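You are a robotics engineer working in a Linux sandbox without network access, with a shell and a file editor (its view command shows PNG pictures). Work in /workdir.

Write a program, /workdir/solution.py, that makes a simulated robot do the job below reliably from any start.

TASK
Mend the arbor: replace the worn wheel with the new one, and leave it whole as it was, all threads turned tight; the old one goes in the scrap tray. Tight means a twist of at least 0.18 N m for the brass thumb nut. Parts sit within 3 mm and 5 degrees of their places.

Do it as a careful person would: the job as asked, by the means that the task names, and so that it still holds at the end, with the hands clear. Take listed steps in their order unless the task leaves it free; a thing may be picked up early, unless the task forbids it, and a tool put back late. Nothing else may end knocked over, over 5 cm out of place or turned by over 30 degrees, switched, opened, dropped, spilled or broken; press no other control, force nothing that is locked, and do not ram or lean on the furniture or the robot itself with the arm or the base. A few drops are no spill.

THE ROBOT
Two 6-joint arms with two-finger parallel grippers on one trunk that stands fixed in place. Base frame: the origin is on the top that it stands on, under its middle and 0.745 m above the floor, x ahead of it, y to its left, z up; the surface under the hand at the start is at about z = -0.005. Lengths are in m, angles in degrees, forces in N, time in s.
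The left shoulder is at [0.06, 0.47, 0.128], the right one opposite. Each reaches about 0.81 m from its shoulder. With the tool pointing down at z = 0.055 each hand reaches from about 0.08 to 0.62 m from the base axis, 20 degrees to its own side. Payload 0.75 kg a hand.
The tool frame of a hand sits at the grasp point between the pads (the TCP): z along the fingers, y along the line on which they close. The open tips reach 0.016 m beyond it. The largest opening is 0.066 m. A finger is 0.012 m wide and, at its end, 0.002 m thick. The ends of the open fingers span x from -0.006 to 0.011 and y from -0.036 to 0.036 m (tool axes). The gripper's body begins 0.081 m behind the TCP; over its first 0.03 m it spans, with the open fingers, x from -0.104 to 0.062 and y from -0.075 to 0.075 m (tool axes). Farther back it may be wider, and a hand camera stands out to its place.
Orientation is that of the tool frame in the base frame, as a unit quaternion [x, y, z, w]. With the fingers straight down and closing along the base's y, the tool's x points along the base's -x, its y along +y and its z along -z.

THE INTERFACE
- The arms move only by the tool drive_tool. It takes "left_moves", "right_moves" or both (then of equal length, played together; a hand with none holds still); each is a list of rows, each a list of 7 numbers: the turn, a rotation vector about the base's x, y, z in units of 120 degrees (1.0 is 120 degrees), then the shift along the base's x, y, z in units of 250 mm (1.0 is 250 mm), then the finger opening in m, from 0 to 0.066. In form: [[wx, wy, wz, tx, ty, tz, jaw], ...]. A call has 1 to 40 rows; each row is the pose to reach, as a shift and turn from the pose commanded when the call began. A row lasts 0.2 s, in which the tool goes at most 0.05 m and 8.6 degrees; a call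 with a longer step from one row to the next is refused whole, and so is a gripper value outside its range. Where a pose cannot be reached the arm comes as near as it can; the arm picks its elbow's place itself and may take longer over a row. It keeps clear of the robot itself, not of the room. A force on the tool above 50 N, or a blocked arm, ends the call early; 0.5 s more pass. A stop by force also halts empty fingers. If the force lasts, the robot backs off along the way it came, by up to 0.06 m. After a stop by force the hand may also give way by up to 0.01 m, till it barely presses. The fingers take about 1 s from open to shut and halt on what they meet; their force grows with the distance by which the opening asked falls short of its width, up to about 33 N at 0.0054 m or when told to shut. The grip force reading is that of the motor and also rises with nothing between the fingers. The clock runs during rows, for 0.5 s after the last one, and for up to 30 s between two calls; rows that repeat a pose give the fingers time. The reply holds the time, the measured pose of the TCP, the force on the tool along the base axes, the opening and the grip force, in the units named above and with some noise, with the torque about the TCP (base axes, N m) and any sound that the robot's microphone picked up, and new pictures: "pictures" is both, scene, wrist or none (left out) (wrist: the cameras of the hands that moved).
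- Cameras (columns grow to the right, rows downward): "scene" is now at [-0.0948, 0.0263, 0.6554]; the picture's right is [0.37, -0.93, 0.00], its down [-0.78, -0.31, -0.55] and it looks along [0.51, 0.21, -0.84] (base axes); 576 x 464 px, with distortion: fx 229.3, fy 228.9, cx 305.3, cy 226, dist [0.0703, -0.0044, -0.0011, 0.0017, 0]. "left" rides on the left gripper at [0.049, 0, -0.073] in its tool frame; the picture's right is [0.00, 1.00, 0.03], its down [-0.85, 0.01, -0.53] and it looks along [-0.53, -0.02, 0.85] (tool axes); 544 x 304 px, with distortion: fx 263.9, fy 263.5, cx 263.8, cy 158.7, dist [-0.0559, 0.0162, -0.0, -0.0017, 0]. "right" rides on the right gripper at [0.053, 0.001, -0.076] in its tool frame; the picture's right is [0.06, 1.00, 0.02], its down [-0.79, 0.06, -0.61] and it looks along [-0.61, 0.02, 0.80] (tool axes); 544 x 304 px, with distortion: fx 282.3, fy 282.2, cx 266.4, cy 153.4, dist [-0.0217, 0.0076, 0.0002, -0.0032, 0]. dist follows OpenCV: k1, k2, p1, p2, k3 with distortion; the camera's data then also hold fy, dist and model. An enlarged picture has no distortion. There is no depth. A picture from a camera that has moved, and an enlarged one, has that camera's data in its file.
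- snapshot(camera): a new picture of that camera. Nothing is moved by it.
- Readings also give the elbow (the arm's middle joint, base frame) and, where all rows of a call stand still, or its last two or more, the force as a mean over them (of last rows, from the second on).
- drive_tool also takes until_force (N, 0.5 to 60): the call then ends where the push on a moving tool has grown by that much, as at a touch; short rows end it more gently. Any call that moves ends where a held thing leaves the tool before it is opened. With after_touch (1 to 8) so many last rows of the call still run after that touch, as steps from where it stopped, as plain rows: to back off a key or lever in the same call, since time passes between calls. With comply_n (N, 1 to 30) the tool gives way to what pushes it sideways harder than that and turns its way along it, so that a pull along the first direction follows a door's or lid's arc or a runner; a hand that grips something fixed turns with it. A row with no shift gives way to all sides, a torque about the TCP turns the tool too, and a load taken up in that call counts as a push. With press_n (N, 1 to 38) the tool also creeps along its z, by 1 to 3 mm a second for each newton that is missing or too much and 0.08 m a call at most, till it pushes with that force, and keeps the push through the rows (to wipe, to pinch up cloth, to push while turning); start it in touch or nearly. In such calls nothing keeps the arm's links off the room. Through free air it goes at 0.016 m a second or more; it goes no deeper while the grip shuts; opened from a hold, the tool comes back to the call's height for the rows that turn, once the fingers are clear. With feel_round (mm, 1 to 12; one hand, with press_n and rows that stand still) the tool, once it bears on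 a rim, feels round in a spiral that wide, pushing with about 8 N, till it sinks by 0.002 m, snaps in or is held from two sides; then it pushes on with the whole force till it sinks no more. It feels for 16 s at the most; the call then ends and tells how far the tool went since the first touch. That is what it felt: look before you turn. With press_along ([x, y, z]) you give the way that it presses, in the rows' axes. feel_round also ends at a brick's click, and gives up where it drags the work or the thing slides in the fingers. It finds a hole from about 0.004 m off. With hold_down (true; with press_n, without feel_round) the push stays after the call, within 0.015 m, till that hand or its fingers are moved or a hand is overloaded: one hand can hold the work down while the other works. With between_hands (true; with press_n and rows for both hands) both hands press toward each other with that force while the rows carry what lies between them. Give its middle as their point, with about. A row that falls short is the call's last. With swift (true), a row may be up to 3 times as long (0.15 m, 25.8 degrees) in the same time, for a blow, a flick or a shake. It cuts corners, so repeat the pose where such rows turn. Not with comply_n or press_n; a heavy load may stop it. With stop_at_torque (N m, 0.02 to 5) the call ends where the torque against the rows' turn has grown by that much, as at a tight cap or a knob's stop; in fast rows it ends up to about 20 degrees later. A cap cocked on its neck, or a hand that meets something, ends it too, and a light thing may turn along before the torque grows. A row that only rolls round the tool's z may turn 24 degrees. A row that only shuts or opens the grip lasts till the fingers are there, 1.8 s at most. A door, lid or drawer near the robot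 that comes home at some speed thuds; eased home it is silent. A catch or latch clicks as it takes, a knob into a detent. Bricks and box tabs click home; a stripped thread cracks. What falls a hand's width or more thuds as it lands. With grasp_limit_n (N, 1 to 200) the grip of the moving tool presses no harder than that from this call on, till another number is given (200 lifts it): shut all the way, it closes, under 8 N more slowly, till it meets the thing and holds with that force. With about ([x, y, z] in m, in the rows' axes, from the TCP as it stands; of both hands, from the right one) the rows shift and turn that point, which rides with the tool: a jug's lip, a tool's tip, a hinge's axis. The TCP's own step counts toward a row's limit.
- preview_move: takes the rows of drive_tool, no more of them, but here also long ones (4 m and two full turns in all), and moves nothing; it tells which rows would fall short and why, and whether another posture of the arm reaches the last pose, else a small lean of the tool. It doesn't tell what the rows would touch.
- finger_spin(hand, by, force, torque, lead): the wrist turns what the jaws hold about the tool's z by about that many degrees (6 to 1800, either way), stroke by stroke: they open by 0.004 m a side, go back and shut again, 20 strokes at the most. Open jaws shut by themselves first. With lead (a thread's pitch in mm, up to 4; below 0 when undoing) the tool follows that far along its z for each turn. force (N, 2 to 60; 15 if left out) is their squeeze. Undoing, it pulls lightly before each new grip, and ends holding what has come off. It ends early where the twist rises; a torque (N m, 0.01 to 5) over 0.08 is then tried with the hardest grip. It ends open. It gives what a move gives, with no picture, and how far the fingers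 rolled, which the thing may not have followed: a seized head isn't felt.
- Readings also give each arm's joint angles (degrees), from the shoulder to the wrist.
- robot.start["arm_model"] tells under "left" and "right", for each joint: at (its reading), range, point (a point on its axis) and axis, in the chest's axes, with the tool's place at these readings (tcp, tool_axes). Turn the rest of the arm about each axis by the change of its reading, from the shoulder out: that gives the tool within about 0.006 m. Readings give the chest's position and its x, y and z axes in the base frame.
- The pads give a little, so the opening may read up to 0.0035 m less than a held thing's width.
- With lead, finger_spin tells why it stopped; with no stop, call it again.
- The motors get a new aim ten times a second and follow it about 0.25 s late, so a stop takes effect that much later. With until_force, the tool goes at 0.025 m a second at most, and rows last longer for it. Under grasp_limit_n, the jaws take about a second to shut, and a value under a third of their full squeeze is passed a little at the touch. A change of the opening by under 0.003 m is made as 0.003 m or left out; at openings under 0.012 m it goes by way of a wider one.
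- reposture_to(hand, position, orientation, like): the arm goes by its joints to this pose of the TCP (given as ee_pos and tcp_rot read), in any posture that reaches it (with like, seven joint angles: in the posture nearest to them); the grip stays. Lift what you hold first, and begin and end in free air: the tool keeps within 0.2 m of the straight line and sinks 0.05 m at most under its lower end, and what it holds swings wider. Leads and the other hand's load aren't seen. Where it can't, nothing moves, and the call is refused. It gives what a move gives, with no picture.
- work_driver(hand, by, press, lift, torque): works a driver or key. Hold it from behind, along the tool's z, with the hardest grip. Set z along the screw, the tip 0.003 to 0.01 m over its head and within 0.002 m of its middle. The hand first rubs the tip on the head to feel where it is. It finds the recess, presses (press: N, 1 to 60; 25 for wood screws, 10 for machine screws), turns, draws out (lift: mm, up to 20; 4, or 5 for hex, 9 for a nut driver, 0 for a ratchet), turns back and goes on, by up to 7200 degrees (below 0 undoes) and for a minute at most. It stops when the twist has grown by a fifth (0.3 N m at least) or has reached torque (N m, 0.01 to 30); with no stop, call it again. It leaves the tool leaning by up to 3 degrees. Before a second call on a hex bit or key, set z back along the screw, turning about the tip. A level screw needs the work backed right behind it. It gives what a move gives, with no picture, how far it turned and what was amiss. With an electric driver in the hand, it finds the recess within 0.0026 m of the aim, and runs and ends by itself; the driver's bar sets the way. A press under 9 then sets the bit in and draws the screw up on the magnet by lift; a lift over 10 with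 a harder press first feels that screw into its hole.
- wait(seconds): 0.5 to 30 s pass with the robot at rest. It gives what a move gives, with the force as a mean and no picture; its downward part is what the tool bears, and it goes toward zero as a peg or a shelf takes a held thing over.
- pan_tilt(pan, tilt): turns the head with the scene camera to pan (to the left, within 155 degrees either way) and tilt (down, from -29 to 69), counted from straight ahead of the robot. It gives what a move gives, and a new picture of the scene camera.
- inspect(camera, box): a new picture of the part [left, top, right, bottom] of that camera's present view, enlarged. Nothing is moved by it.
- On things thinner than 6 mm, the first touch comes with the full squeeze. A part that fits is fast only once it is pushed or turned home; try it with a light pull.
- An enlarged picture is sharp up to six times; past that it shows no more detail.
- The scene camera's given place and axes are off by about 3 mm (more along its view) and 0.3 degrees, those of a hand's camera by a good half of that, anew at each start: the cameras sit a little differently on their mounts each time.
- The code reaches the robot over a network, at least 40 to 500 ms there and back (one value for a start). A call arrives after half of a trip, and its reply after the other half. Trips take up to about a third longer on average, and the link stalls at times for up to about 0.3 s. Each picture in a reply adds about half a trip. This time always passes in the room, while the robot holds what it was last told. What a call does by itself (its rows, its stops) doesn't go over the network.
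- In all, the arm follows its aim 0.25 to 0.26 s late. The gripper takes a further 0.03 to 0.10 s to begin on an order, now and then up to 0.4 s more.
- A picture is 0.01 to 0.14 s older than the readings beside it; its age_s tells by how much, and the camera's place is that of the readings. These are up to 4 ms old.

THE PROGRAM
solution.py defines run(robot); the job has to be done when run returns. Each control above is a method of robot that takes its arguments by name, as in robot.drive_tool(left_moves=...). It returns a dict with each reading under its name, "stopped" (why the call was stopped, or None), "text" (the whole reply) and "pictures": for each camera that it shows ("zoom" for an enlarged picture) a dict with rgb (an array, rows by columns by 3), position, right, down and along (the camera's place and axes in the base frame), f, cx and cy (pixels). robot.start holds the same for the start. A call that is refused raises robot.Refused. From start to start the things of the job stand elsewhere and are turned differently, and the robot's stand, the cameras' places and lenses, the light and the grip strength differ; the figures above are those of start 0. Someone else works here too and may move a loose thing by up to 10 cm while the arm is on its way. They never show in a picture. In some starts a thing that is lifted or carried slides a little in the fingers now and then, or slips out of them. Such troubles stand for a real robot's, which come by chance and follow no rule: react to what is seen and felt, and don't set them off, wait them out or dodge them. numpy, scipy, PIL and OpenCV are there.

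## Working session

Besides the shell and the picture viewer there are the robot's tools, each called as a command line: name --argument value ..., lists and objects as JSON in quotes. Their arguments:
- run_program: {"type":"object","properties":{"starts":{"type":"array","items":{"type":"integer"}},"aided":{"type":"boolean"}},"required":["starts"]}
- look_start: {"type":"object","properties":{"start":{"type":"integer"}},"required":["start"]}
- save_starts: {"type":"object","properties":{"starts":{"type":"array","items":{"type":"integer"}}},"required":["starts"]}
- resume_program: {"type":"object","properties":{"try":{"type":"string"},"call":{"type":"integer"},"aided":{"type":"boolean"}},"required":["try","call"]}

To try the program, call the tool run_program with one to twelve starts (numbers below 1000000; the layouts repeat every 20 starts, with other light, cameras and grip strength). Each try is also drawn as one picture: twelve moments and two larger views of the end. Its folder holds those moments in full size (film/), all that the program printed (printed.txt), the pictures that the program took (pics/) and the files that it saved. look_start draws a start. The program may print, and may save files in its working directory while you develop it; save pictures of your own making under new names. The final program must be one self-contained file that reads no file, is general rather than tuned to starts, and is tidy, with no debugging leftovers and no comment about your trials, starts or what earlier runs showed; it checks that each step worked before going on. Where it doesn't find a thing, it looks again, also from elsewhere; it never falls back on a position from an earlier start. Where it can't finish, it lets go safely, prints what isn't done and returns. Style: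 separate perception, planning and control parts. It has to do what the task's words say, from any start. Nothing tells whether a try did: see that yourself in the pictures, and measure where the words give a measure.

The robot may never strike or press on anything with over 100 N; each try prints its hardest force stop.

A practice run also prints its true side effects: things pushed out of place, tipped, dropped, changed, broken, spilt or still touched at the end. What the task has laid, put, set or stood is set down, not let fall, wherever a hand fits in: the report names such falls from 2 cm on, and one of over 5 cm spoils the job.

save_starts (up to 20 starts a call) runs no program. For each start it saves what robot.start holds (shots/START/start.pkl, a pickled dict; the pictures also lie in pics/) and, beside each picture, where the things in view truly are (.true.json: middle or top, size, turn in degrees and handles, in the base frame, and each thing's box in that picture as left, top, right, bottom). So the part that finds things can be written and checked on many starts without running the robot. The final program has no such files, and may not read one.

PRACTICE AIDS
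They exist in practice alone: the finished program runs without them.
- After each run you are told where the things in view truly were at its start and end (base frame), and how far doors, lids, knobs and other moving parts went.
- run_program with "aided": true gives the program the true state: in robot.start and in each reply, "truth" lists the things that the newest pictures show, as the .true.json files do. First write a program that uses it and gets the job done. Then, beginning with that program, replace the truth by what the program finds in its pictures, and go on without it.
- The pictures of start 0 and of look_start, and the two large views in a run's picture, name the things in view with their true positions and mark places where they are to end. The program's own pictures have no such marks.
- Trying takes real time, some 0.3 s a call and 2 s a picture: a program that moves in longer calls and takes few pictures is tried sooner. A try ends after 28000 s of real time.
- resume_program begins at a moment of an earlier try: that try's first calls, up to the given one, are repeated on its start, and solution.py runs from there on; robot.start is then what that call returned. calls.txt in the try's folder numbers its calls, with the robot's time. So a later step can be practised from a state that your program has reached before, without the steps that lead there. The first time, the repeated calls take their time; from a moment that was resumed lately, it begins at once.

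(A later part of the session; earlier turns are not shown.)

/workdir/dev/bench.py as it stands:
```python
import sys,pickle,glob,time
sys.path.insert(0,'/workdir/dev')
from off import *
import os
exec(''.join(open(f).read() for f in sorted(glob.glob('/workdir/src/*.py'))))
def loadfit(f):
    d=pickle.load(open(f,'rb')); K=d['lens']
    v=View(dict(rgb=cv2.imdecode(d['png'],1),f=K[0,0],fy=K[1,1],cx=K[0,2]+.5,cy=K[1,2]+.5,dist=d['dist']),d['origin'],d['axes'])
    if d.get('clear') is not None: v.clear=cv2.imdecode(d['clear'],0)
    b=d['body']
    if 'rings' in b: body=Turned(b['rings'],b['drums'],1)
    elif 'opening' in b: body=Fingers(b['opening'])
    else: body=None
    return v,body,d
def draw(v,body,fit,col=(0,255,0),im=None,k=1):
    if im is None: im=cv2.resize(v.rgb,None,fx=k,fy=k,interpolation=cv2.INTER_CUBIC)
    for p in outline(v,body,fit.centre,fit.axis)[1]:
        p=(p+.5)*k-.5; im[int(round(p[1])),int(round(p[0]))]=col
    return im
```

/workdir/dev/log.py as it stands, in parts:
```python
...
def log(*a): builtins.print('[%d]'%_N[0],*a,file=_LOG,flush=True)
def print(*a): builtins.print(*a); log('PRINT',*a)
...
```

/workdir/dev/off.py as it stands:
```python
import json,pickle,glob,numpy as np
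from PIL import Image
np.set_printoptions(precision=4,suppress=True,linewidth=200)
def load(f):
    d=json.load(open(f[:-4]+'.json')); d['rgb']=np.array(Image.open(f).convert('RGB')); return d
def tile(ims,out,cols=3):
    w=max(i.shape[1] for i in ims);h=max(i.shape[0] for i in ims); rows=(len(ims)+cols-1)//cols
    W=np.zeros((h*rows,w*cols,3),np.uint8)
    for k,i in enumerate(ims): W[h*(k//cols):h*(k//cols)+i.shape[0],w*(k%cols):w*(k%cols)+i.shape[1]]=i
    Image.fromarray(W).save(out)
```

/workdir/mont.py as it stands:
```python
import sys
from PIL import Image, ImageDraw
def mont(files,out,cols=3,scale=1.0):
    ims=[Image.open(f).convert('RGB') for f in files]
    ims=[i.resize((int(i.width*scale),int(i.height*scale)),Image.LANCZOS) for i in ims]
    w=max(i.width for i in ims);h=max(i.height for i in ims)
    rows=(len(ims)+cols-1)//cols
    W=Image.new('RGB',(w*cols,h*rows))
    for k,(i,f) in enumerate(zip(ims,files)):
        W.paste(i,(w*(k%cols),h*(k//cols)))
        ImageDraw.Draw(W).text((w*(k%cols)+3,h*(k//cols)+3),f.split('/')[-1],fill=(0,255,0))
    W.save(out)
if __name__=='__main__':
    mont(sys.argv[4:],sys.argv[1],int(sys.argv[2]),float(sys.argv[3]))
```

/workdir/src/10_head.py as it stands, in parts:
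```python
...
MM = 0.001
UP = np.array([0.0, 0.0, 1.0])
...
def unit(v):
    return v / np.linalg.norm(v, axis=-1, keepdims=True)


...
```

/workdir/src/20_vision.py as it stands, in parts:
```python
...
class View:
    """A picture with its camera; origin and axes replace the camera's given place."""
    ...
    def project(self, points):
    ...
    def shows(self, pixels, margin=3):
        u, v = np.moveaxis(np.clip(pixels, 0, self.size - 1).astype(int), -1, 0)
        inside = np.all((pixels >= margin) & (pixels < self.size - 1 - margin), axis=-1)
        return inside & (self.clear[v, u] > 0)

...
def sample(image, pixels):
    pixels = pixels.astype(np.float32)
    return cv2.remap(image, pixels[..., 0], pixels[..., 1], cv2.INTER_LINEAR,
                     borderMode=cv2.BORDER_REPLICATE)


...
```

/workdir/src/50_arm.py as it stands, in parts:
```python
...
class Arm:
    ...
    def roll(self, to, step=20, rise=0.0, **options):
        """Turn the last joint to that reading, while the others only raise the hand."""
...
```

```bash
cd /workdir && grep STOP runs/012_start1/log.txt | cut -c150-900
python3 -c "
import json,numpy as np
for n in range(60):
    d=json.load(open(f'shots/{n}/pics/000_scene.true.json'))
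    T={x['name']:x for x in d['things'] if 'centre' in x}
    g=lambda k:T.get(k,{}).get('centre',[0,0])[:2]
    s=T['felt wheel']['size'][0]/.056 if 'felt wheel' in T else 1
    t=T.get('scrap tray',{'size':[0,0,0],'yaw':0})
    print(n,'s %.2f'%s,g('felt wheel'),g('new wheel'),g('scrap tray'),np.round(np.array(t['size'])/s,3),t['yaw'],g('arbor leaflet'),T['new wheel']['foot_top_z'][0] if 'new wheel' in T else None)
"
```

```text
4.5 STOP stopped in row 12 (left hand): the torque grew by the amount asked; the commanded pose is now the measured one stopped in row 12 (left hand): the torque grew by the amount asked; the commanded pose is now the measured one
0 s 1.07 [0.136, 0.094] [0.067, 0.313] [0.184, 0.226] [0.095 0.095 0.026] -92.0 [0.402, 0.28] -0.005
1 s 0.96 [0.244, 0.149] [0.115, 0.278] [0.305, 0.254] [0.115 0.115 0.025] -94.0 [0.545, 0.285] -0.001
2 s 1.00 [0.291, 0.053] [0.108, 0.207] [0.362, 0.238] [0.112 0.112 0.026] 40.0 [0.597, 0.244] -0.004
3 s 0.93 [0.301, 0.089] [0.375, 0.037] [0.172, 0.262] [0.125 0.125 0.027] 40.0 [0.572, 0.222] -0.006
4 s 1.04 [0.29, 0.155] [0.225, 0.074] [0.236, 0.302] [0.112 0.112 0.026] -94.0 [0.513, 0.376] -0.007
5 s 1.07 [0.274, 0.131] [0.193, 0.278] [0.398, 0.282] [0.102 0.102 0.025] -104.0 [0.593, 0.256] -0.007
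6 s 1.05 [0.235, 0.136] [0.156, 0.152] [0.296, 0.287] [0.106 0.106 0.027] 71.0 [0.485, 0.402] -0.001
7 s 0.93 [0.291, 0.098] [0.255, 0.212] [0.36, 0.295] [0.125 0.125 0.029] -94.0 [0.574, 0.221] -0.006
8 s 1.02 [0.203, 0.119] [0.059, 0.289] [0.207, 0.261] [0.102 0.102 0.024] -89.0 [0.492, 0.306] -0.006
9 s 1.04 [0.229, 0.12] [0.15, 0.274] [0.295, 0.239] [0.105 0.105 0.024] 90.0 [0.512, 0.148] -0.005
10 s 0.96 [0.166, 0.092] [0.092, 0.244] [0.295, 0.189] [0.106 0.106 0.027] -92.0 [0.463, 0.267] -0.009
11 s 1.02 [0.287, 0.015] [0.303, 0.118] [0.414, 0.256] [0.109 0.109 0.024] 149.0 [0.603, 0.165] -0.007
12 s 0.93 [0.304, 0.125] [0.205, 0.268] [0.419, 0.323] [0.117 0.117 0.028] -100.0 [0, 0] -0.001
13 s 0.95 [0.24, 0.105] [0.11, 0.144] [0.229, 0.279] [0.119 0.119 0.027] 175.0 [0.496, 0.313] -0.005
14 s 0.95 [0.184, 0.124] [0.031, 0.228] [0.188, 0.271] [0.117 0.117 0.027] -139.0 [0.434, 0.24] -0.008
15 s 1.00 [0.288, 0.123] [0.164, 0.136] [0.28, 0.314] [0.106 0.106 0.026] -84.0 [0.583, 0.278] -0.008
16 s 1.05 [0.279, 0.147] [0.184, 0.153] [0.323, 0.315] [0.113 0.113 0.026] -85.0 [0.569, 0.307] -0.001
17 s 0.95 [0.272, 0.102] [0.168, 0.16] [0.314, 0.283] [0.122 0.122 0.027] -64.0 [0.56, 0.297] -0.001
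18 s 0.98 [0.269, 0.073] [0.305, 0.209] [0.132, 0.177] [0.111 0.111 0.026] 179.0 [0.6, 0.146] -0.01
19 s 1.00 [0.307, 0.105] [0.316, 0.203] [0.459, 0.128] [0.106 0.106 0.026] -91.0 [0.62, 0.059] -0.008
20 s 1.07 [0.136, 0.094] [0.067, 0.313] [0.184, 0.226] [0.095 0.095 0.026] -92.0 [0.402, 0.28] -0.005
21 s 0.96 [0.244, 0.149] [0.115, 0.278] [0.305, 0.254] [0.115 0.115 0.025] -94.0 [0.545, 0.285] -0.001
22 s 1.00 [0.291, 0.053] [0.108, 0.207] [0.362, 0.238] [0.112 0.112 0.026] 40.0 [0.597, 0.244] -0.004
23 s 0.93 [0.301, 0.089] [0.375, 0.037] [0.172, 0.262] [0.125 0.125 0.027] 40.0 [0.572, 0.222] -0.006
24 s 1.04 [0.29, 0.155] [0.225, 0.074] [0.236, 0.302] [0.112 0.112 0.026] -94.0 [0.513, 0.376] -0.007
25 s 1.07 [0.274, 0.131] [0.193, 0.278] [0.398, 0.282] [0.102 0.102 0.025] -104.0 [0, 0] -0.007
26 s 1.05 [0.235, 0.136] [0.156, 0.152] [0.296, 0.287] [0.106 0.106 0.027] 71.0 [0.485, 0.402] -0.001
27 s 0.93 [0.291, 0.098] [0.255, 0.212] [0.36, 0.295] [0.125 0.125 0.029] -94.0 [0.574, 0.221] -0.006
28 s 1.02 [0.203, 0.119] [0.059, 0.289] [0.207, 0.261] [0.102 0.102 0.024] -89.0 [0.492, 0.306] -0.006
29 s 1.04 [0.229, 0.12] [0.15, 0.274] [0.295, 0.239] [0.105 0.105 0.024] 90.0 [0.512, 0.148] -0.005
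30 s 0.96 [0.166, 0.092] [0.092, 0.244] [0.295, 0.189] [0.106 0.106 0.027] -92.0 [0.463, 0.267] -0.009
31 s 1.02 [0.287, 0.015] [0.303, 0.118] [0.414, 0.256] [0.109 0.109 0.024] 149.0 [0.603, 0.165] -0.007
32 s 0.93 [0.304, 0.125] [0.205, 0.268] [0.419, 0.323] [0.117 0.117 0.028] -100.0 [0, 0] -0.001
33 s 0.95 [0.24, 0.105] [0.11, 0.144] [0.229, 0.279] [0.119 0.119 0.027] 175.0 [0.496, 0.313] -0.005
34 s 0.95 [0.184, 0.124] [0.031, 0.228] [0.188, 0.271] [0.117 0.117 0.027] -139.0 [0.434, 0.24] -0.008
35 s 1.00 [0.288, 0.123] [0.164, 0.136] [0.28, 0.314] [0.106 0.106 0.026] -84.0 [0.583, 0.278] -0.008
36 s 1.05 [0.279, 0.147] [0.184, 0.153] [0.323, 0.315] [0.113 0.113 0.026] -85.0 [0.569, 0.307] -0.001
37 s 0.95 [0.272, 0.102] [0.168, 0.16] [0.314, 0.283] [0.122 0.122 0.027] -64.0 [0.56, 0.297] -0.001
38 s 0.98 [0.269, 0.073] [0.305, 0.209] [0, 0] [0. 0. 0.] 0 [0.6, 0.146] -0.01
39 s 1.00 [0.307, 0.105] [0.316, 0.203] [0.459, 0.129] [0.106 0.106 0.026] -91.0 [0.62, 0.06] -0.008
40 s 1.07 [0.136, 0.094] [0.067, 0.313] [0.184, 0.226] [0.095 0.095 0.026] -92.0 [0.402, 0.28] -0.005
41 s 0.96 [0.244, 0.149] [0.115, 0.278] [0.305, 0.254] [0.115 0.115 0.025] -94.0 [0.545, 0.285] -0.001
42 s 1.00 [0.291, 0.053] [0.108, 0.207] [0.362, 0.238] [0.112 0.112 0.026] 40.0 [0.597, 0.244] -0.004
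43 s 0.93 [0.301, 0.089] [0.375, 0.037] [0.172, 0.262] [0.125 0.125 0.027] 40.0 [0.572, 0.222] -0.006
44 s 1.04 [0.29, 0.155] [0.225, 0.074] [0.236, 0.302] [0.112 0.112 0.026] -94.0 [0.513, 0.376] -0.007
45 s 1.07 [0.274, 0.131] [0.193, 0.278] [0.398, 0.282] [0.102 0.102 0.025] -104.0 [0.593, 0.256] -0.007
46 s 1.05 [0.235, 0.136] [0.156, 0.152] [0.296, 0.287] [0.106 0.106 0.027] 71.0 [0.485, 0.402] -0.001
47 s 0.93 [0.291, 0.098] [0.255, 0.212] [0.36, 0.295] [0.125 0.125 0.029] -94.0 [0.574, 0.221] -0.006
48 s 1.02 [0.203, 0.119] [0.059, 0.289] [0.207, 0.261] [0.102 0.102 0.024] -89.0 [0.492, 0.306] -0.006
49 s 1.04 [0.229, 0.12] [0.15, 0.274] [0.295, 0.239] [0.105 0.105 0.024] 90.0 [0.512, 0.148] -0.005
50 s 0.96 [0.166, 0.092] [0.092, 0.244] [0.295, 0.189] [0.106 0.106 0.027] -92.0 [0.463, 0.267] -0.009
51 s 1.02 [0.287, 0.015] [0.303, 0.118] [0.414, 0.256] [0.109 0.109 0.024] 149.0 [0.603, 0.165] -0.007
52 s 0.93 [0.304, 0.125] [0.205, 0.268] [0.419, 0.323] [0.117 0.117 0.028] -100.0 [0.619, 0.173] -0.001
53 s 0.95 [0.24, 0.105] [0.11, 0.144] [0.229, 0.279] [0.119 0.119 0.027] 175.0 [0.496, 0.313] -0.005
54 s 0.95 [0.184, 0.124] [0.031, 0.228] [0.188, 0.271] [0.117 0.117 0.027] -139.0 [0.434, 0.24] -0.008
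55 s 1.00 [0.288, 0.123] [0.164, 0.136] [0.28, 0.314] [0.106 0.106 0.026] -84.0 [0.583, 0.278] -0.008
56 s 1.05 [0.279, 0.147] [0.184, 0.153] [0.323, 0.315] [0.113 0.113 0.026] -85.0 [0.569, 0.307] -0.001
57 s 0.95 [0.272, 0.102] [0.168, 0.16] [0.314, 0.283] [0.122 0.122 0.027] -64.0 [0.56, 0.297] -0.001
58 s 0.98 [0.269, 0.073] [0.305, 0.209] [0.132, 0.177] [0.111 0.111 0.026] 179.0 [0.6, 0.146] -0.01
59 s 1.00 [0.307, 0.105] [0.316, 0.203] [0.459, 0.128] [0.106 0.106 0.026] -91.0 [0.62, 0.059] -0.008
```

```bash
cd /workdir && python3 mont.py /tmp/m.png 4 0.8 $(for i in 12 13 14 18 19 38 22 42 31 39 58 45; do echo shots/$i/pics/000_scene.png; done); python3 -c "
import pickle
for n in range(60):
    d=pickle.load(open(f'shots/{n}/start.pkl','rb'))
    if n<20 or n in (38,58): print(n,d['left_ee_pos'],d['right_ee_pos'],d['head pan, tilt'],[round(v,3) for v in d['pictures']['scene']['position']],round(d['pictures']['scene']['f']))
"
```

```text
0 [0.3061, 0.4236, 0.2863] [0.3002, -0.4699, 0.3242] [22.0, 56.7] [np.float64(-0.095), np.float64(0.026), np.float64(0.655)] 229
1 [0.2889, 0.3803, 0.3605] [0.3001, -0.4694, 0.3238] [19.8, 59.3] [np.float64(-0.096), np.float64(0.023), np.float64(0.652)] 248
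2 [0.2759, 0.2222, 0.3159] [0.3, -0.4698, 0.3241] [12.4, 63.6] [np.float64(-0.099), np.float64(0.013), np.float64(0.648)] 286
3 [0.3467, 0.3472, 0.3043] [0.3003, -0.4706, 0.3242] [36.4, 60.5] [np.float64(-0.107), np.float64(0.039), np.float64(0.651)] 282
4 [0.271, 0.32, 0.3442] [0.3, -0.4691, 0.3232] [30.7, 63.2] [np.float64(-0.106), np.float64(0.032), np.float64(0.648)] 234
5 [0.2667, 0.3239, 0.3576] [0.3005, -0.4697, 0.3239] [38.8, 61.1] [np.float64(-0.109), np.float64(0.041), np.float64(0.65)] 217
6 [0.3015, 0.3465, 0.3091] [0.3004, -0.4696, 0.3241] [35.7, 67.0] [np.float64(-0.113), np.float64(0.034), np.float64(0.644)] 259
7 [0.2616, 0.3275, 0.3234] [0.3001, -0.4701, 0.3236] [39.9, 47.1] [np.float64(-0.099), np.float64(0.051), np.float64(0.668)] 244
8 [0.3797, 0.4251, 0.2544] [0.3003, -0.4695, 0.3237] [29.4, 63.5] [np.float64(-0.106), np.float64(0.031), np.float64(0.648)] 218
9 [0.334, 0.4269, 0.3111] [0.3001, -0.4701, 0.3235] [38.8, 53.6] [np.float64(-0.103), np.float64(0.046), np.float64(0.659)] 289
10 [0.3068, 0.3657, 0.2717] [0.3003, -0.4698, 0.3238] [15.1, 53.3] [np.float64(-0.089), np.float64(0.019), np.float64(0.66)] 234
11 [0.3291, 0.259, 0.2757] [0.3354, -0.1061, 0.2504] [21.3, 51.3] [np.float64(-0.09), np.float64(0.028), np.float64(0.662)] 230
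12 [0.2975, 0.4277, 0.3424] [0.3006, -0.469, 0.3241] [24.4, 48.9] [np.float64(-0.089), np.float64(0.032), np.float64(0.666)] 250
13 [0.3446, 0.3932, 0.2882] [0.3004, -0.4699, 0.3238] [46.0, 65.0] [np.float64(-0.118), np.float64(0.044), np.float64(0.646)] 244
14 [0.2865, 0.306, 0.3276] [0.3002, -0.4706, 0.3241] [35.7, 60.0] [np.float64(-0.106), np.float64(0.039), np.float64(0.652)] 298
15 [0.2766, 0.3501, 0.3723] [0.3004, -0.4694, 0.3239] [10.1, 64.9] [np.float64(-0.1), np.float64(0.011), np.float64(0.646)] 236
16 [0.3798, 0.4547, 0.2995] [0.3001, -0.4701, 0.3237] [42.5, 51.3] [np.float64(-0.104), np.float64(0.051), np.float64(0.662)] 306
17 [0.27, 0.3211, 0.3579] [0.3003, -0.4689, 0.3237] [36.9, 61.0] [np.float64(-0.108), np.float64(0.039), np.float64(0.65)] 264
18 [0.3971, 0.3548, 0.2722] [0.3003, -0.4699, 0.3245] [34.1, 68.8] [np.float64(-0.114), np.float64(0.031), np.float64(0.642)] 245
19 [0.3062, 0.2851, 0.3007] [0.2866, -0.021, 0.2481] [24.7, 54.4] [np.float64(-0.094), np.float64(0.03), np.float64(0.658)] 247
38 [0.3825, 0.393, 0.2994] [0.3002, -0.4698, 0.3247] [4.1, 61.6] [np.float64(-0.095), np.float64(0.005), np.float64(0.65)] 251
58 [0.2713, 0.3195, 0.3245] [0.3002, -0.4697, 0.3241] [29.9, 65.8] [np.float64(-0.108), np.float64(0.03), np.float64(0.645)] 238
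```

View /tmp/m.png

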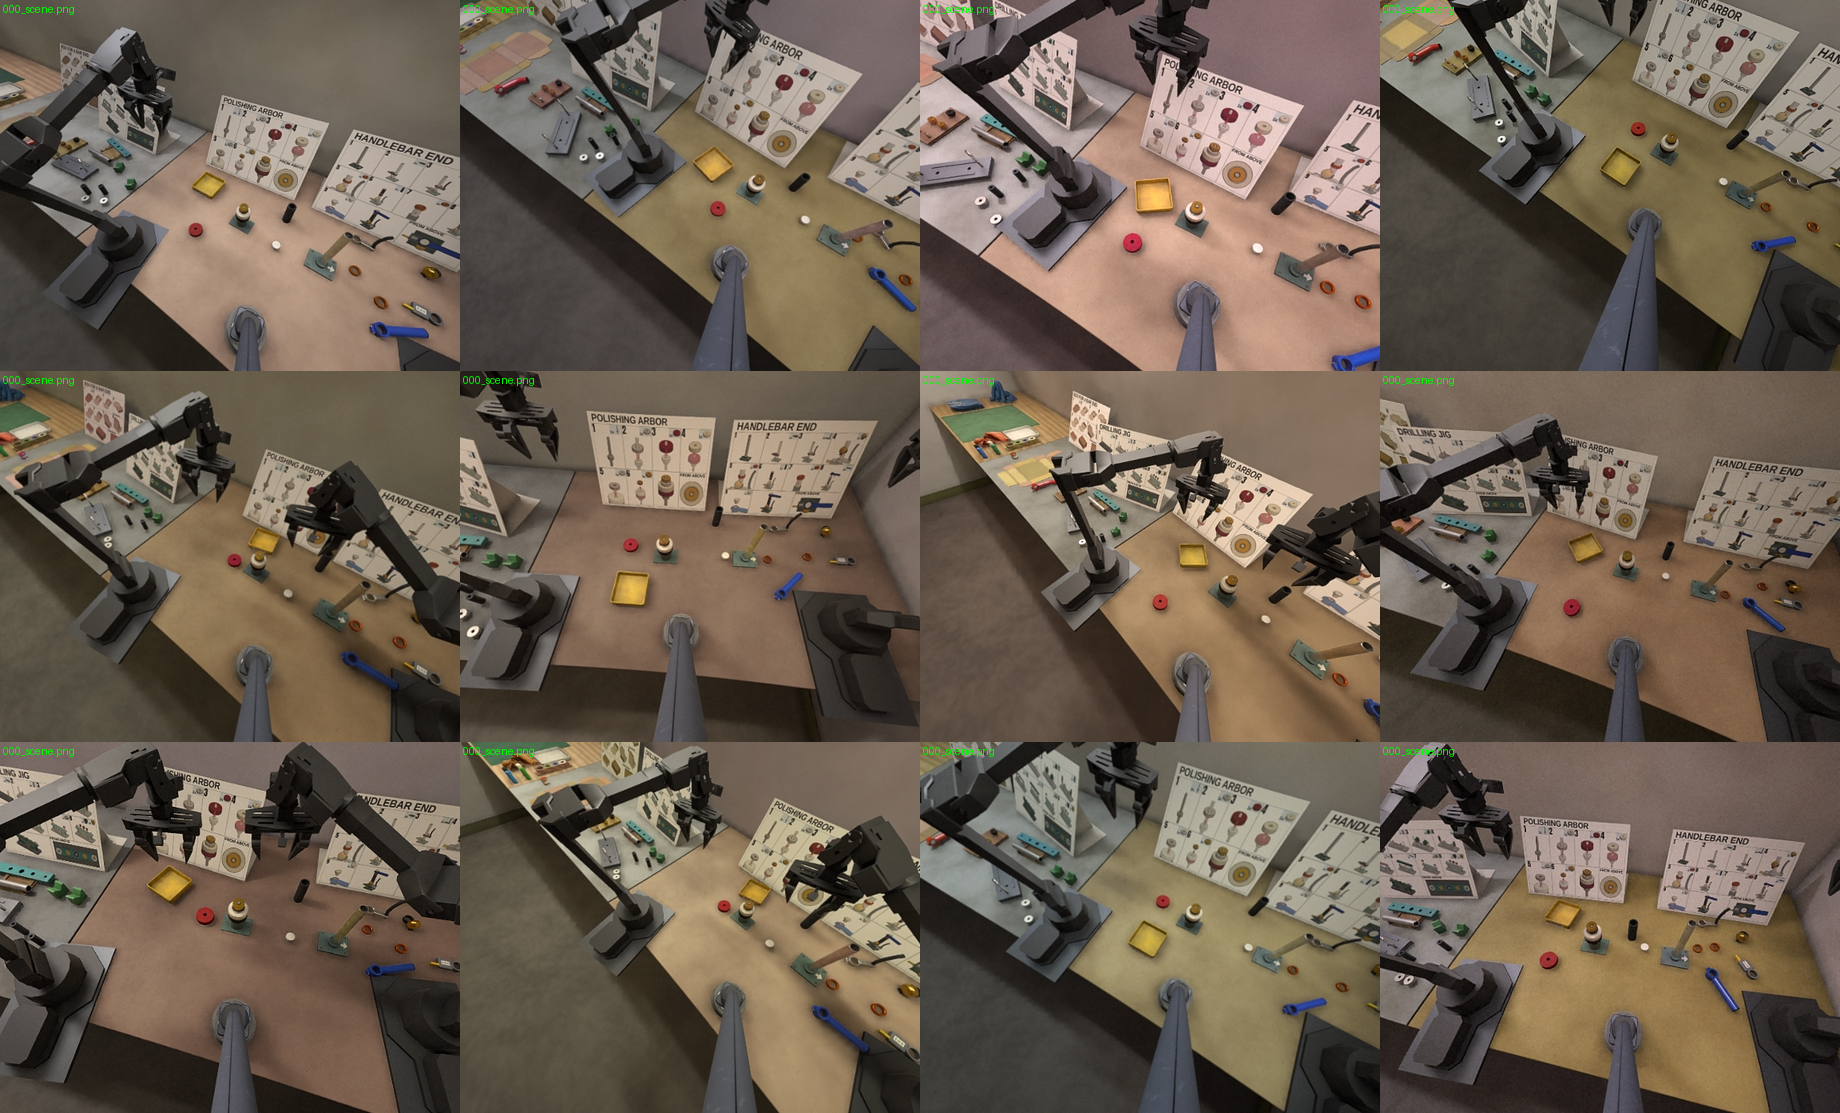

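```bash
cd /workdir && cat >> dev/bench.py <<'E'
def shot(n):
    d=pickle.load(open(f'/workdir/shots/{n}/start.pkl','rb'))
    T={x['name']:x for x in json.load(open(f'/workdir/shots/{n%20}/pics/000_scene.true.json'))['things'] if 'centre' in x}
    return d,T
def topof(t): return np.r_[t['centre'][:2],t['foot_top_z'][1]]
E
cat > /tmp/t.py <<'E'
exec(open('/workdir/dev/bench.py').read())
R={}
a=np.linspace(0,2*np.pi,16,endpoint=False); ring=np.c_[np.cos(a),np.sin(a),0*a]
for n in range(60):
    d,T=shot(n); v=View(d['pictures']['scene']); s=T['felt wheel']['size'][0]/.056
    f=topof(T['felt wheel']); z0=T['new wheel']['foot_top_z'][0]
    near=unit((v.origin-f)*[1,1,0]); front=ring[ring@near>0.5]
    P=dict(table=[0.08,0.1,z0]+0.01*ring,tray=np.r_[T['scrap tray']['centre'][:2],z0+.004]+0.02*ring,new=topof(T['new wheel'])+0.017*ring,felt=f+0.024*s*front,feltside=f+0.028*s*front-.009*UP,worn=f+0.028*s*front-.027*s*UP,nut=topof(T['brass thumb nut'])+0.011*ring,plate=np.r_[f[:2],z0+.005]+0.027*s*front)
    for k,p in P.items():
        c=np.median(sample(v.rgb.astype(np.float32),v.project(p)[None])[0],0); L=np.log(c+8)
        R.setdefault(k,[]).append([L.mean(),L[0]-L[1],L[1]-L[2]])
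for k in R:
    r=np.array(R[k]); t=r-np.array(R['table'])
    print('%9s'%k,*[np.round(np.percentile(r[:,i],[0,10,50,90,100]),2) for i in range(3)],'\n   rel   ',*[np.round(np.percentile(t[:,i],[0,10,50,90,100]),2) for i in range(3)])
E
python3 /tmp/t.py
```

```text
    table [4.57 4.71 4.87 5.08 5.27] [0.07 0.13 0.2  0.26 0.33] [0.01 0.09 0.22 0.38 0.46] 
   rel    [0. 0. 0. 0. 0.] [0. 0. 0. 0. 0.] [0. 0. 0. 0. 0.]
     tray [4.63 4.78 4.97 5.1  5.29] [0.1  0.14 0.22 0.28 0.32] [0.5  0.6  0.77 0.95 1.17] 
   rel    [-0.32 -0.09  0.06  0.24  0.44] [-0.1  -0.04  0.02  0.08  0.11] [0.25 0.35 0.57 0.71 0.96]
      new [3.97 4.22 4.39 4.51 4.63] [0.81 1.01 1.11 1.25 1.34] [-0.43 -0.27 -0.06  0.09  0.26] 
   rel    [-0.74 -0.65 -0.5  -0.4  -0.2 ] [0.71 0.81 0.93 1.02 1.12] [-0.61 -0.53 -0.27 -0.12 -0.02]
     felt [4.66 5.03 5.2  5.38 5.48] [-0.01  0.03  0.09  0.13  0.21] [0.01 0.06 0.12 0.18 0.24] 
   rel    [-0.12  0.04  0.34  0.48  0.69] [-0.21 -0.16 -0.11 -0.06 -0.03] [-0.32 -0.24 -0.09  0.    0.03]
 feltside [3.19 4.32 4.62 5.08 5.33] [0.   0.07 0.14 0.21 0.38] [0.01 0.11 0.19 0.27 0.33] 
   rel    [-1.59 -0.59 -0.23  0.13  0.48] [-0.19 -0.13 -0.06  0.    0.13] [-0.29 -0.18 -0.03  0.07  0.09]
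     worn [2.98 3.17 3.51 4.1  4.7 ] [-0.04  0.02  0.14  0.3   0.45] [0.07 0.12 0.21 0.39 0.59] 
   rel    [-1.89 -1.74 -1.38 -0.77 -0.27] [-0.26 -0.14 -0.04  0.11  0.24] [-0.32 -0.18  0.03  0.13  0.33]
      nut [4.09 4.31 4.48 4.66 4.9 ] [0.14 0.23 0.28 0.34 0.41] [0.19 0.55 0.8  0.98 1.18] 
   rel    [-0.62 -0.57 -0.43 -0.18 -0.02] [-0.01  0.03  0.08  0.15  0.18] [0.12 0.34 0.58 0.76 0.89]
    plate [3.94 4.17 4.38 4.53 4.64] [-0.15 -0.12 -0.05  0.03  0.16] [-0.04  0.01  0.09  0.17  0.33] 
   rel    [-0.93 -0.66 -0.52 -0.36 -0.16] [-0.36 -0.32 -0.25 -0.19 -0.05] [-0.37 -0.27 -0.11 -0.04 -0.02]
```

```bash
cd /workdir && cat > src/35_survey.py <<'E'


# ------------------------------------------------------------------------------------------------
# Perception: the bench as the head camera shows it
# ------------------------------------------------------------------------------------------------

CELL = 3 * MM
GRID = np.dstack(np.meshgrid(np.arange(-0.09, 0.66, CELL), np.arange(-0.27, 0.57, CELL),
                             indexing="ij"))
LIGHT, RED, YELLOW = range(3)


def tints(rgb):
    """How light, how red and how yellow colours are."""
    r, g, b = np.moveaxis(np.log(rgb.astype(np.float32) + 8), -1, 0)
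    return np.stack([(r + g + b) / 3, r - g, g - b], -1)


def ramp(value, none, full):
    return np.clip((value - none) / (full - none), 0, 1)


def disc(radius):
    size = 2 * round(radius / CELL) + 1
    return cv2.getStructuringElement(cv2.MORPH_ELLIPSE, (size, size))


def room(free):
    """Each cell's distance from the nearest one that is not free."""
    return cv2.distanceTransform(free.astype(np.uint8), cv2.DIST_L2, 5) * CELL


class Overview:
    """A picture of the whole bench, read cell by cell; level is the height of the bench top."""

    def __init__(self, view, level):
        self.view = view
        self.cells = np.dstack([GRID, np.full(GRID.shape[:2], level)])
        self.tints = tints(cv2.GaussianBlur(view.rgb, (0, 0), 0.6))
        middle = np.linalg.norm(GRID - [0.17, 0.12], axis=2) < 0.2
        self.tints -= np.median(self.tint(0)[middle], axis=0)
        self.bare = self._bare()

    def tint(self, height, radius=0.0, spread=160):
        """The tint of an arc round each cell, facing the camera, less that of the bench."""
        toward = self.view.origin - self.cells
        facing = np.arctan2(toward[..., 1], toward[..., 0])
        samples = []
        for turn in np.radians(np.linspace(-spread, spread, 9 if radius else 1)):
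            out = np.dstack([np.cos(facing + turn), np.sin(facing + turn), 0 * facing])
            pixels = self.view.project(self.cells + radius * out + height * UP)
            samples.append(sample(self.tints, pixels))
        return np.mean(samples, axis=0)

    def _bare(self):
        """The cells that show the bench itself: its colour, with soft shadows at most."""
        flat = self.tint(0)
        smooth = cv2.GaussianBlur(flat, (0, 0), 1.2)
        rough = np.linalg.norm(smooth - cv2.GaussianBlur(flat, (0, 0), 2.4), axis=2)
        bare = ((rough < 0.03) & (abs(smooth[..., RED]) < 0.1) & (abs(smooth[..., YELLOW]) < 0.15)
                & (smooth[..., LIGHT] > -0.8) & self.view.shows(self.view.project(self.cells)))
        bare = cv2.medianBlur(bare.astype(np.uint8), 3)
        return cv2.morphologyEx(bare, cv2.MORPH_OPEN, disc(9 * MM)) > 0

    def best(self, score, count):
        """The cells where a score peaks, the best first."""
        places, score = [], score.copy()
        while len(places) < count and score.max() > 0.05:
            places.append(self.cells[np.unravel_index(score.argmax(), score.shape)])
            score[np.linalg.norm(self.cells - places[-1], axis=2) < 0.04] = 0
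        return places

    def in_the_open(self, radius):
        """Whether there is bare bench round each cell, as there is not round a printed picture."""
        kernel = disc(radius + 0.04).astype(np.float32)
        return ramp(cv2.filter2D(self.bare.astype(np.float32), -1, kernel / kernel.sum()), 0, 0.2)

    def arbor_score(self):
        """A brass nut on a light wheel on a dark one, over a bluish plate."""
        nut, felt = self.tint(0.119, 0.010), self.tint(0.092, 0.024, 90)
        worn, plate = self.tint(0.066, 0.028, 45), self.tint(0.005, 0.027, 70)
        return ((0.2 + ramp(nut[..., YELLOW] - felt[..., YELLOW], 0, 0.6))
                * ramp(felt[..., LIGHT] - worn[..., LIGHT], 0.3, 2.0)
                * ramp(felt[..., LIGHT], -0.5, 0.1) * ramp(plate[..., RED], 0.05, -0.2)
                * self.in_the_open(0.05))

    def tray_score(self):
        floor = np.minimum(self.tint(0.012, 0.015), self.tint(0.015, 0.045))
        return ramp(floor[..., YELLOW], 0.1, 1.2) * self.in_the_open(0.08)
E
cat > /tmp/t.py <<'E'
exec(open('/workdir/dev/bench.py').read())
ims=[]
for n in range(60):
    d,T=shot(n); v=View(d['pictures']['scene']); t0=time.time(); o=Overview(v,-0.005)
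    out=[]
    for name,sc in (('felt wheel',o.arbor_score()),('scrap tray',o.tray_score()),('new wheel',ramp(o.tint(0.018,0.02)[...,RED],0.3,1.2)*o.in_the_open(0.03))):
        b=o.best(sc,3); val=[round(float(sc[np.all(o.cells==p,axis=2)][0]),2) for p in b]
        out.append('%s %s'%(np.round((b[0][:2]-T[name]['centre'][:2])*1000),val))
    print(n,*out,'%.1fs'%(time.time()-t0))
    im=sample(v.rgb,v.project(o.cells)); e=cv2.morphologyEx(o.bare.astype(np.uint8),cv2.MORPH_GRADIENT,np.ones((2,2)))>0
    im[~o.bare]=im[~o.bare]*[.6,.6,1]; im[e]=(0,255,0); ims.append(im[::-1,::-1])
tile(ims[:30],'/tmp/m.png',6); tile(ims[30:],'/tmp/m2.png',6)
E
python3 /tmp/t.py
```

```text
0 [-4. -4.] [1.15, 0.12] [ -1. -13.] [0.39, 0.25, 0.23] [-1. -7.] [0.64] 0.4s
1 [5. 1.] [1.12, 0.2, 0.07] [-2. 10.] [0.75, 0.71, 0.66] [-1. -5.] [0.83] 0.4s
2 [ 3. -5.] [1.2, 0.07] [ 7. 14.] [0.39, 0.38, 0.33] [-6. -9.] [0.67] 0.4s
3 [-4.  4.] [0.88, 0.11] [-7. 20.] [0.37, 0.34, 0.27] [-15.   2.] [0.81] 0.4s
4 [-8. -5.] [1.2, 0.16, 0.06] [-32.   7.] [0.48, 0.47, 0.44] [-9. -5.] [0.82, 0.08] 0.4s
5 [-1.  1.] [1.09, 0.06] [-11.   9.] [0.43, 0.39, 0.35] [-4. -2.] [0.58] 0.4s
6 [ 5. -1.] [1.2, 0.08] [-5. 16.] [0.5, 0.47, 0.41] [ 3. -2.] [0.66] 0.4s
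7 [ 0. -2.] [0.84, 0.24] [-6.  5.] [0.46, 0.42, 0.4] [-6. -8.] [0.67] 0.4s
8 [4. 1.] [0.95, 0.14] [-3.  6.] [0.46, 0.32, 0.32] [ 4. -1.] [0.54] 0.4s
9 [ 5. -6.] [1.12, 0.17] [-7.  1.] [0.49, 0.36, 0.34] [ -6. -13.] [0.7] 0.4s
10 [ 2. -2.] [0.97] [-1.  0.] [0.55, 0.39, 0.34] [ -2. -10.] [0.49] 0.4s
11 [-5. -3.] [0.88] [ -9. -25.] [0.33, 0.29, 0.22] [-15.  -7.] [0.69] 0.4s
12 [-1.  1.] [1.0, 0.08] [-2. -8.] [0.49, 0.46, 0.41] [-7. -1.] [0.56] 0.4s
13 [-3.  0.] [0.87, 0.07] [  5. -15.] [0.25, 0.22, 0.19] [-5.  0.] [0.66] 0.4s
14 [-4. -4.] [1.09, 0.11] [ -5. -19.] [0.39, 0.34, 0.29] [-1. -6.] [0.87] 0.4s
15 [0. 0.] [1.15, 0.22] [35.  7.] [0.53, 0.53, 0.52] [-8. -4.] [0.73] 0.4s
16 [3. 0.] [1.2, 0.18] [-14.  12.] [0.45, 0.43, 0.41] [-10.  -3.] [0.77] 0.4s
17 [4. 0.] [1.19, 0.19] [31. 23.] [0.44, 0.43, 0.39] [-3. -4.] [0.66] 0.4s
18 [-8.  5.] [1.18, 0.13] [ 3. 39.] [0.29, 0.29, 0.25] [-20.   1.] [0.86, 0.05] 0.4s
19 [-1.  3.] [1.07] [-3.  7.] [0.51, 0.36, 0.35] [-10.  -2.] [0.84] 0.4s
20 [-1. -1.] [0.96, 0.1] [ 5. 29.] [0.36, 0.35, 0.29] [-1. -4.] [0.69] 0.4s
21 [-1.  1.] [1.2, 0.12, 0.09] [ 7. -8.] [0.52, 0.44, 0.42] [-7. -5.] [0.74] 0.4s
22 [ 6. -5.] [1.04, 0.06] [13. 14.] [0.39, 0.36, 0.32] [6. 0.] [0.54] 0.4s
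23 [-1. -5.] [0.65, 0.11] [23. 20.] [0.25, 0.21, 0.19] [-9. -4.] [0.64] 0.4s
24 [-8.  4.] [1.06, 0.05] [ 4. 40.] [0.31, 0.29, 0.27] [-6.  4.] [0.74] 0.4s
25 [-1.  4.] [1.2, 0.11] [-20.  15.] [0.48, 0.46, 0.43] [-16.  -5.] [0.78, 0.14] 0.4s
26 [5. 2.] [1.11, 0.05] [-2. 16.] [0.5, 0.44, 0.38] [3. 1.] [0.6] 0.4s
27 [ 3. -2.] [1.11, 0.12] [-21.  14.] [0.35, 0.35, 0.34] [-3. -5.] [0.66] 0.4s
28 [-5. -2.] [0.95, 0.12] [-9.  9.] [0.25, 0.22, 0.2] [-11. -10.] [0.73] 0.4s
29 [-1.  0.] [1.1, 0.19] [-16.   4.] [0.53, 0.41, 0.38] [-12.  -7.] [0.52] 0.4s
30 [-4. -5.] [1.11] [-4. -6.] [0.48, 0.35, 0.28] [-5. -7.] [0.66] 0.4s
31 [-5. -3.] [1.2, 0.13] [-27. -13.] [0.59, 0.55, 0.52] [-18.  -7.] [0.79, 0.06] 0.4s
32 [-4. -5.] [0.95, 0.09] [10. 28.] [0.18, 0.17, 0.16] [-10.  -7.] [0.53] 0.4s
33 [6. 3.] [1.07, 0.1] [-16.  -9.] [0.21, 0.19, 0.17] [7. 3.] [0.76] 0.4s
34 [-1. -4.] [1.1, 0.25, 0.05] [19. 20.] [0.42, 0.39, 0.29] [ -4. -12.] [0.69] 0.4s
35 [ 0. -3.] [1.2, 0.15] [-10.   7.] [0.38, 0.35, 0.3] [ 1. -1.] [0.53] 0.4s
36 [6. 0.] [1.11, 0.15] [16. 51.] [0.31, 0.3, 0.29] [2. 0.] [0.73] 0.4s
37 [-2. -3.] [0.76, 0.07] [-23.  -1.] [0.21, 0.2, 0.16] [-9. -4.] [0.72] 0.4s
38 [-2. -4.] [0.99, 0.17] [  3. -18.] [0.44, 0.43, 0.33] [-14.  -8.] [0.66] 0.4s
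39 [-1. -6.] [1.05] [-3. -5.] [0.57, 0.38, 0.35] [-10. -11.] [0.77] 0.4s
40 [-1. -4.] [1.15, 0.16] [ -1. -13.] [0.46, 0.4, 0.3] [-1. -7.] [0.76] 0.4s
41 [-1.  1.] [1.2, 0.19, 0.17] [  1. -11.] [0.75, 0.65, 0.57] [-7. -5.] [0.72] 0.4s
42 [ 0. -2.] [1.06, 0.09, 0.06] [-17.  -1.] [0.36, 0.3, 0.27] [-3.  0.] [0.85] 0.4s
43 [-1. -2.] [0.84, 0.14] [-16.   2.] [0.37, 0.35, 0.28] [-9. -1.] [0.59] 0.4s
44 [ 4. -2.] [1.06, 0.13, 0.06] [16. 37.] [0.33, 0.32, 0.3] [ 3. -2.] [0.54] 0.4s
45 [2. 1.] [1.15, 0.05] [19. 30.] [0.22, 0.2, 0.19] [ -7. -11.] [0.7, 0.06] 0.4s
46 [8. 2.] [1.2, 0.09] [ 1. 13.] [0.8, 0.69, 0.65] [-3. -2.] [0.74] 0.4s
47 [-3. -2.] [1.1, 0.21] [-12.   8.] [0.74, 0.71, 0.7] [-9. -5.] [0.71] 0.4s
48 [ 4. -5.] [1.2, 0.12, 0.05] [36. -3.] [0.26, 0.26, 0.25] [ -2. -13.] [0.68] 0.4s
49 [-1.  3.] [1.2, 0.16] [-10.  19.] [0.52, 0.46, 0.33] [-9. -4.] [0.66] 0.4s
50 [ 2. -5.] [1.04] [-1. -3.] [0.7, 0.53, 0.44] [ -5. -10.] [0.69] 0.4s
51 [-2.  0.] [1.11, 0.09] [-18.  -7.] [0.57, 0.5, 0.41] [-12.  -4.] [0.83, 0.09] 0.4s
52 [ 5. -2.] [1.05, 0.1] [19. 31.] [0.3, 0.26, 0.23] [-1. -7.] [0.77] 0.4s
53 [-3. -3.] [1.17, 0.11] [  2. -21.] [0.56, 0.51, 0.51] [-2. -3.] [0.6] 0.4s
54 [-4. -4.] [0.7, 0.11] [ -5. -16.] [0.46, 0.4, 0.29] [-4. -6.] [0.65] 0.4s
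55 [-9. -6.] [0.89, 0.07] [23.  1.] [0.27, 0.27, 0.23] [-11.  -7.] [0.67] 0.4s
56 [3. 0.] [1.2, 0.15] [-11.  12.] [0.43, 0.41, 0.41] [2. 0.] [0.82, 0.08] 0.4s
57 [-8. -3.] [0.95, 0.08] [-26.  -1.] [0.48, 0.47, 0.35] [-12.  -4.] [0.66] 0.4s
58 [-2. -7.] [1.08, 0.09] [  3. -12.] [0.39, 0.34, 0.24] [-11. -11.] [0.74] 0.4s
59 [2. 0.] [0.99] [3. 4.] [0.49, 0.35, 0.32] [-7. -5.] [0.71] 0.4s
```

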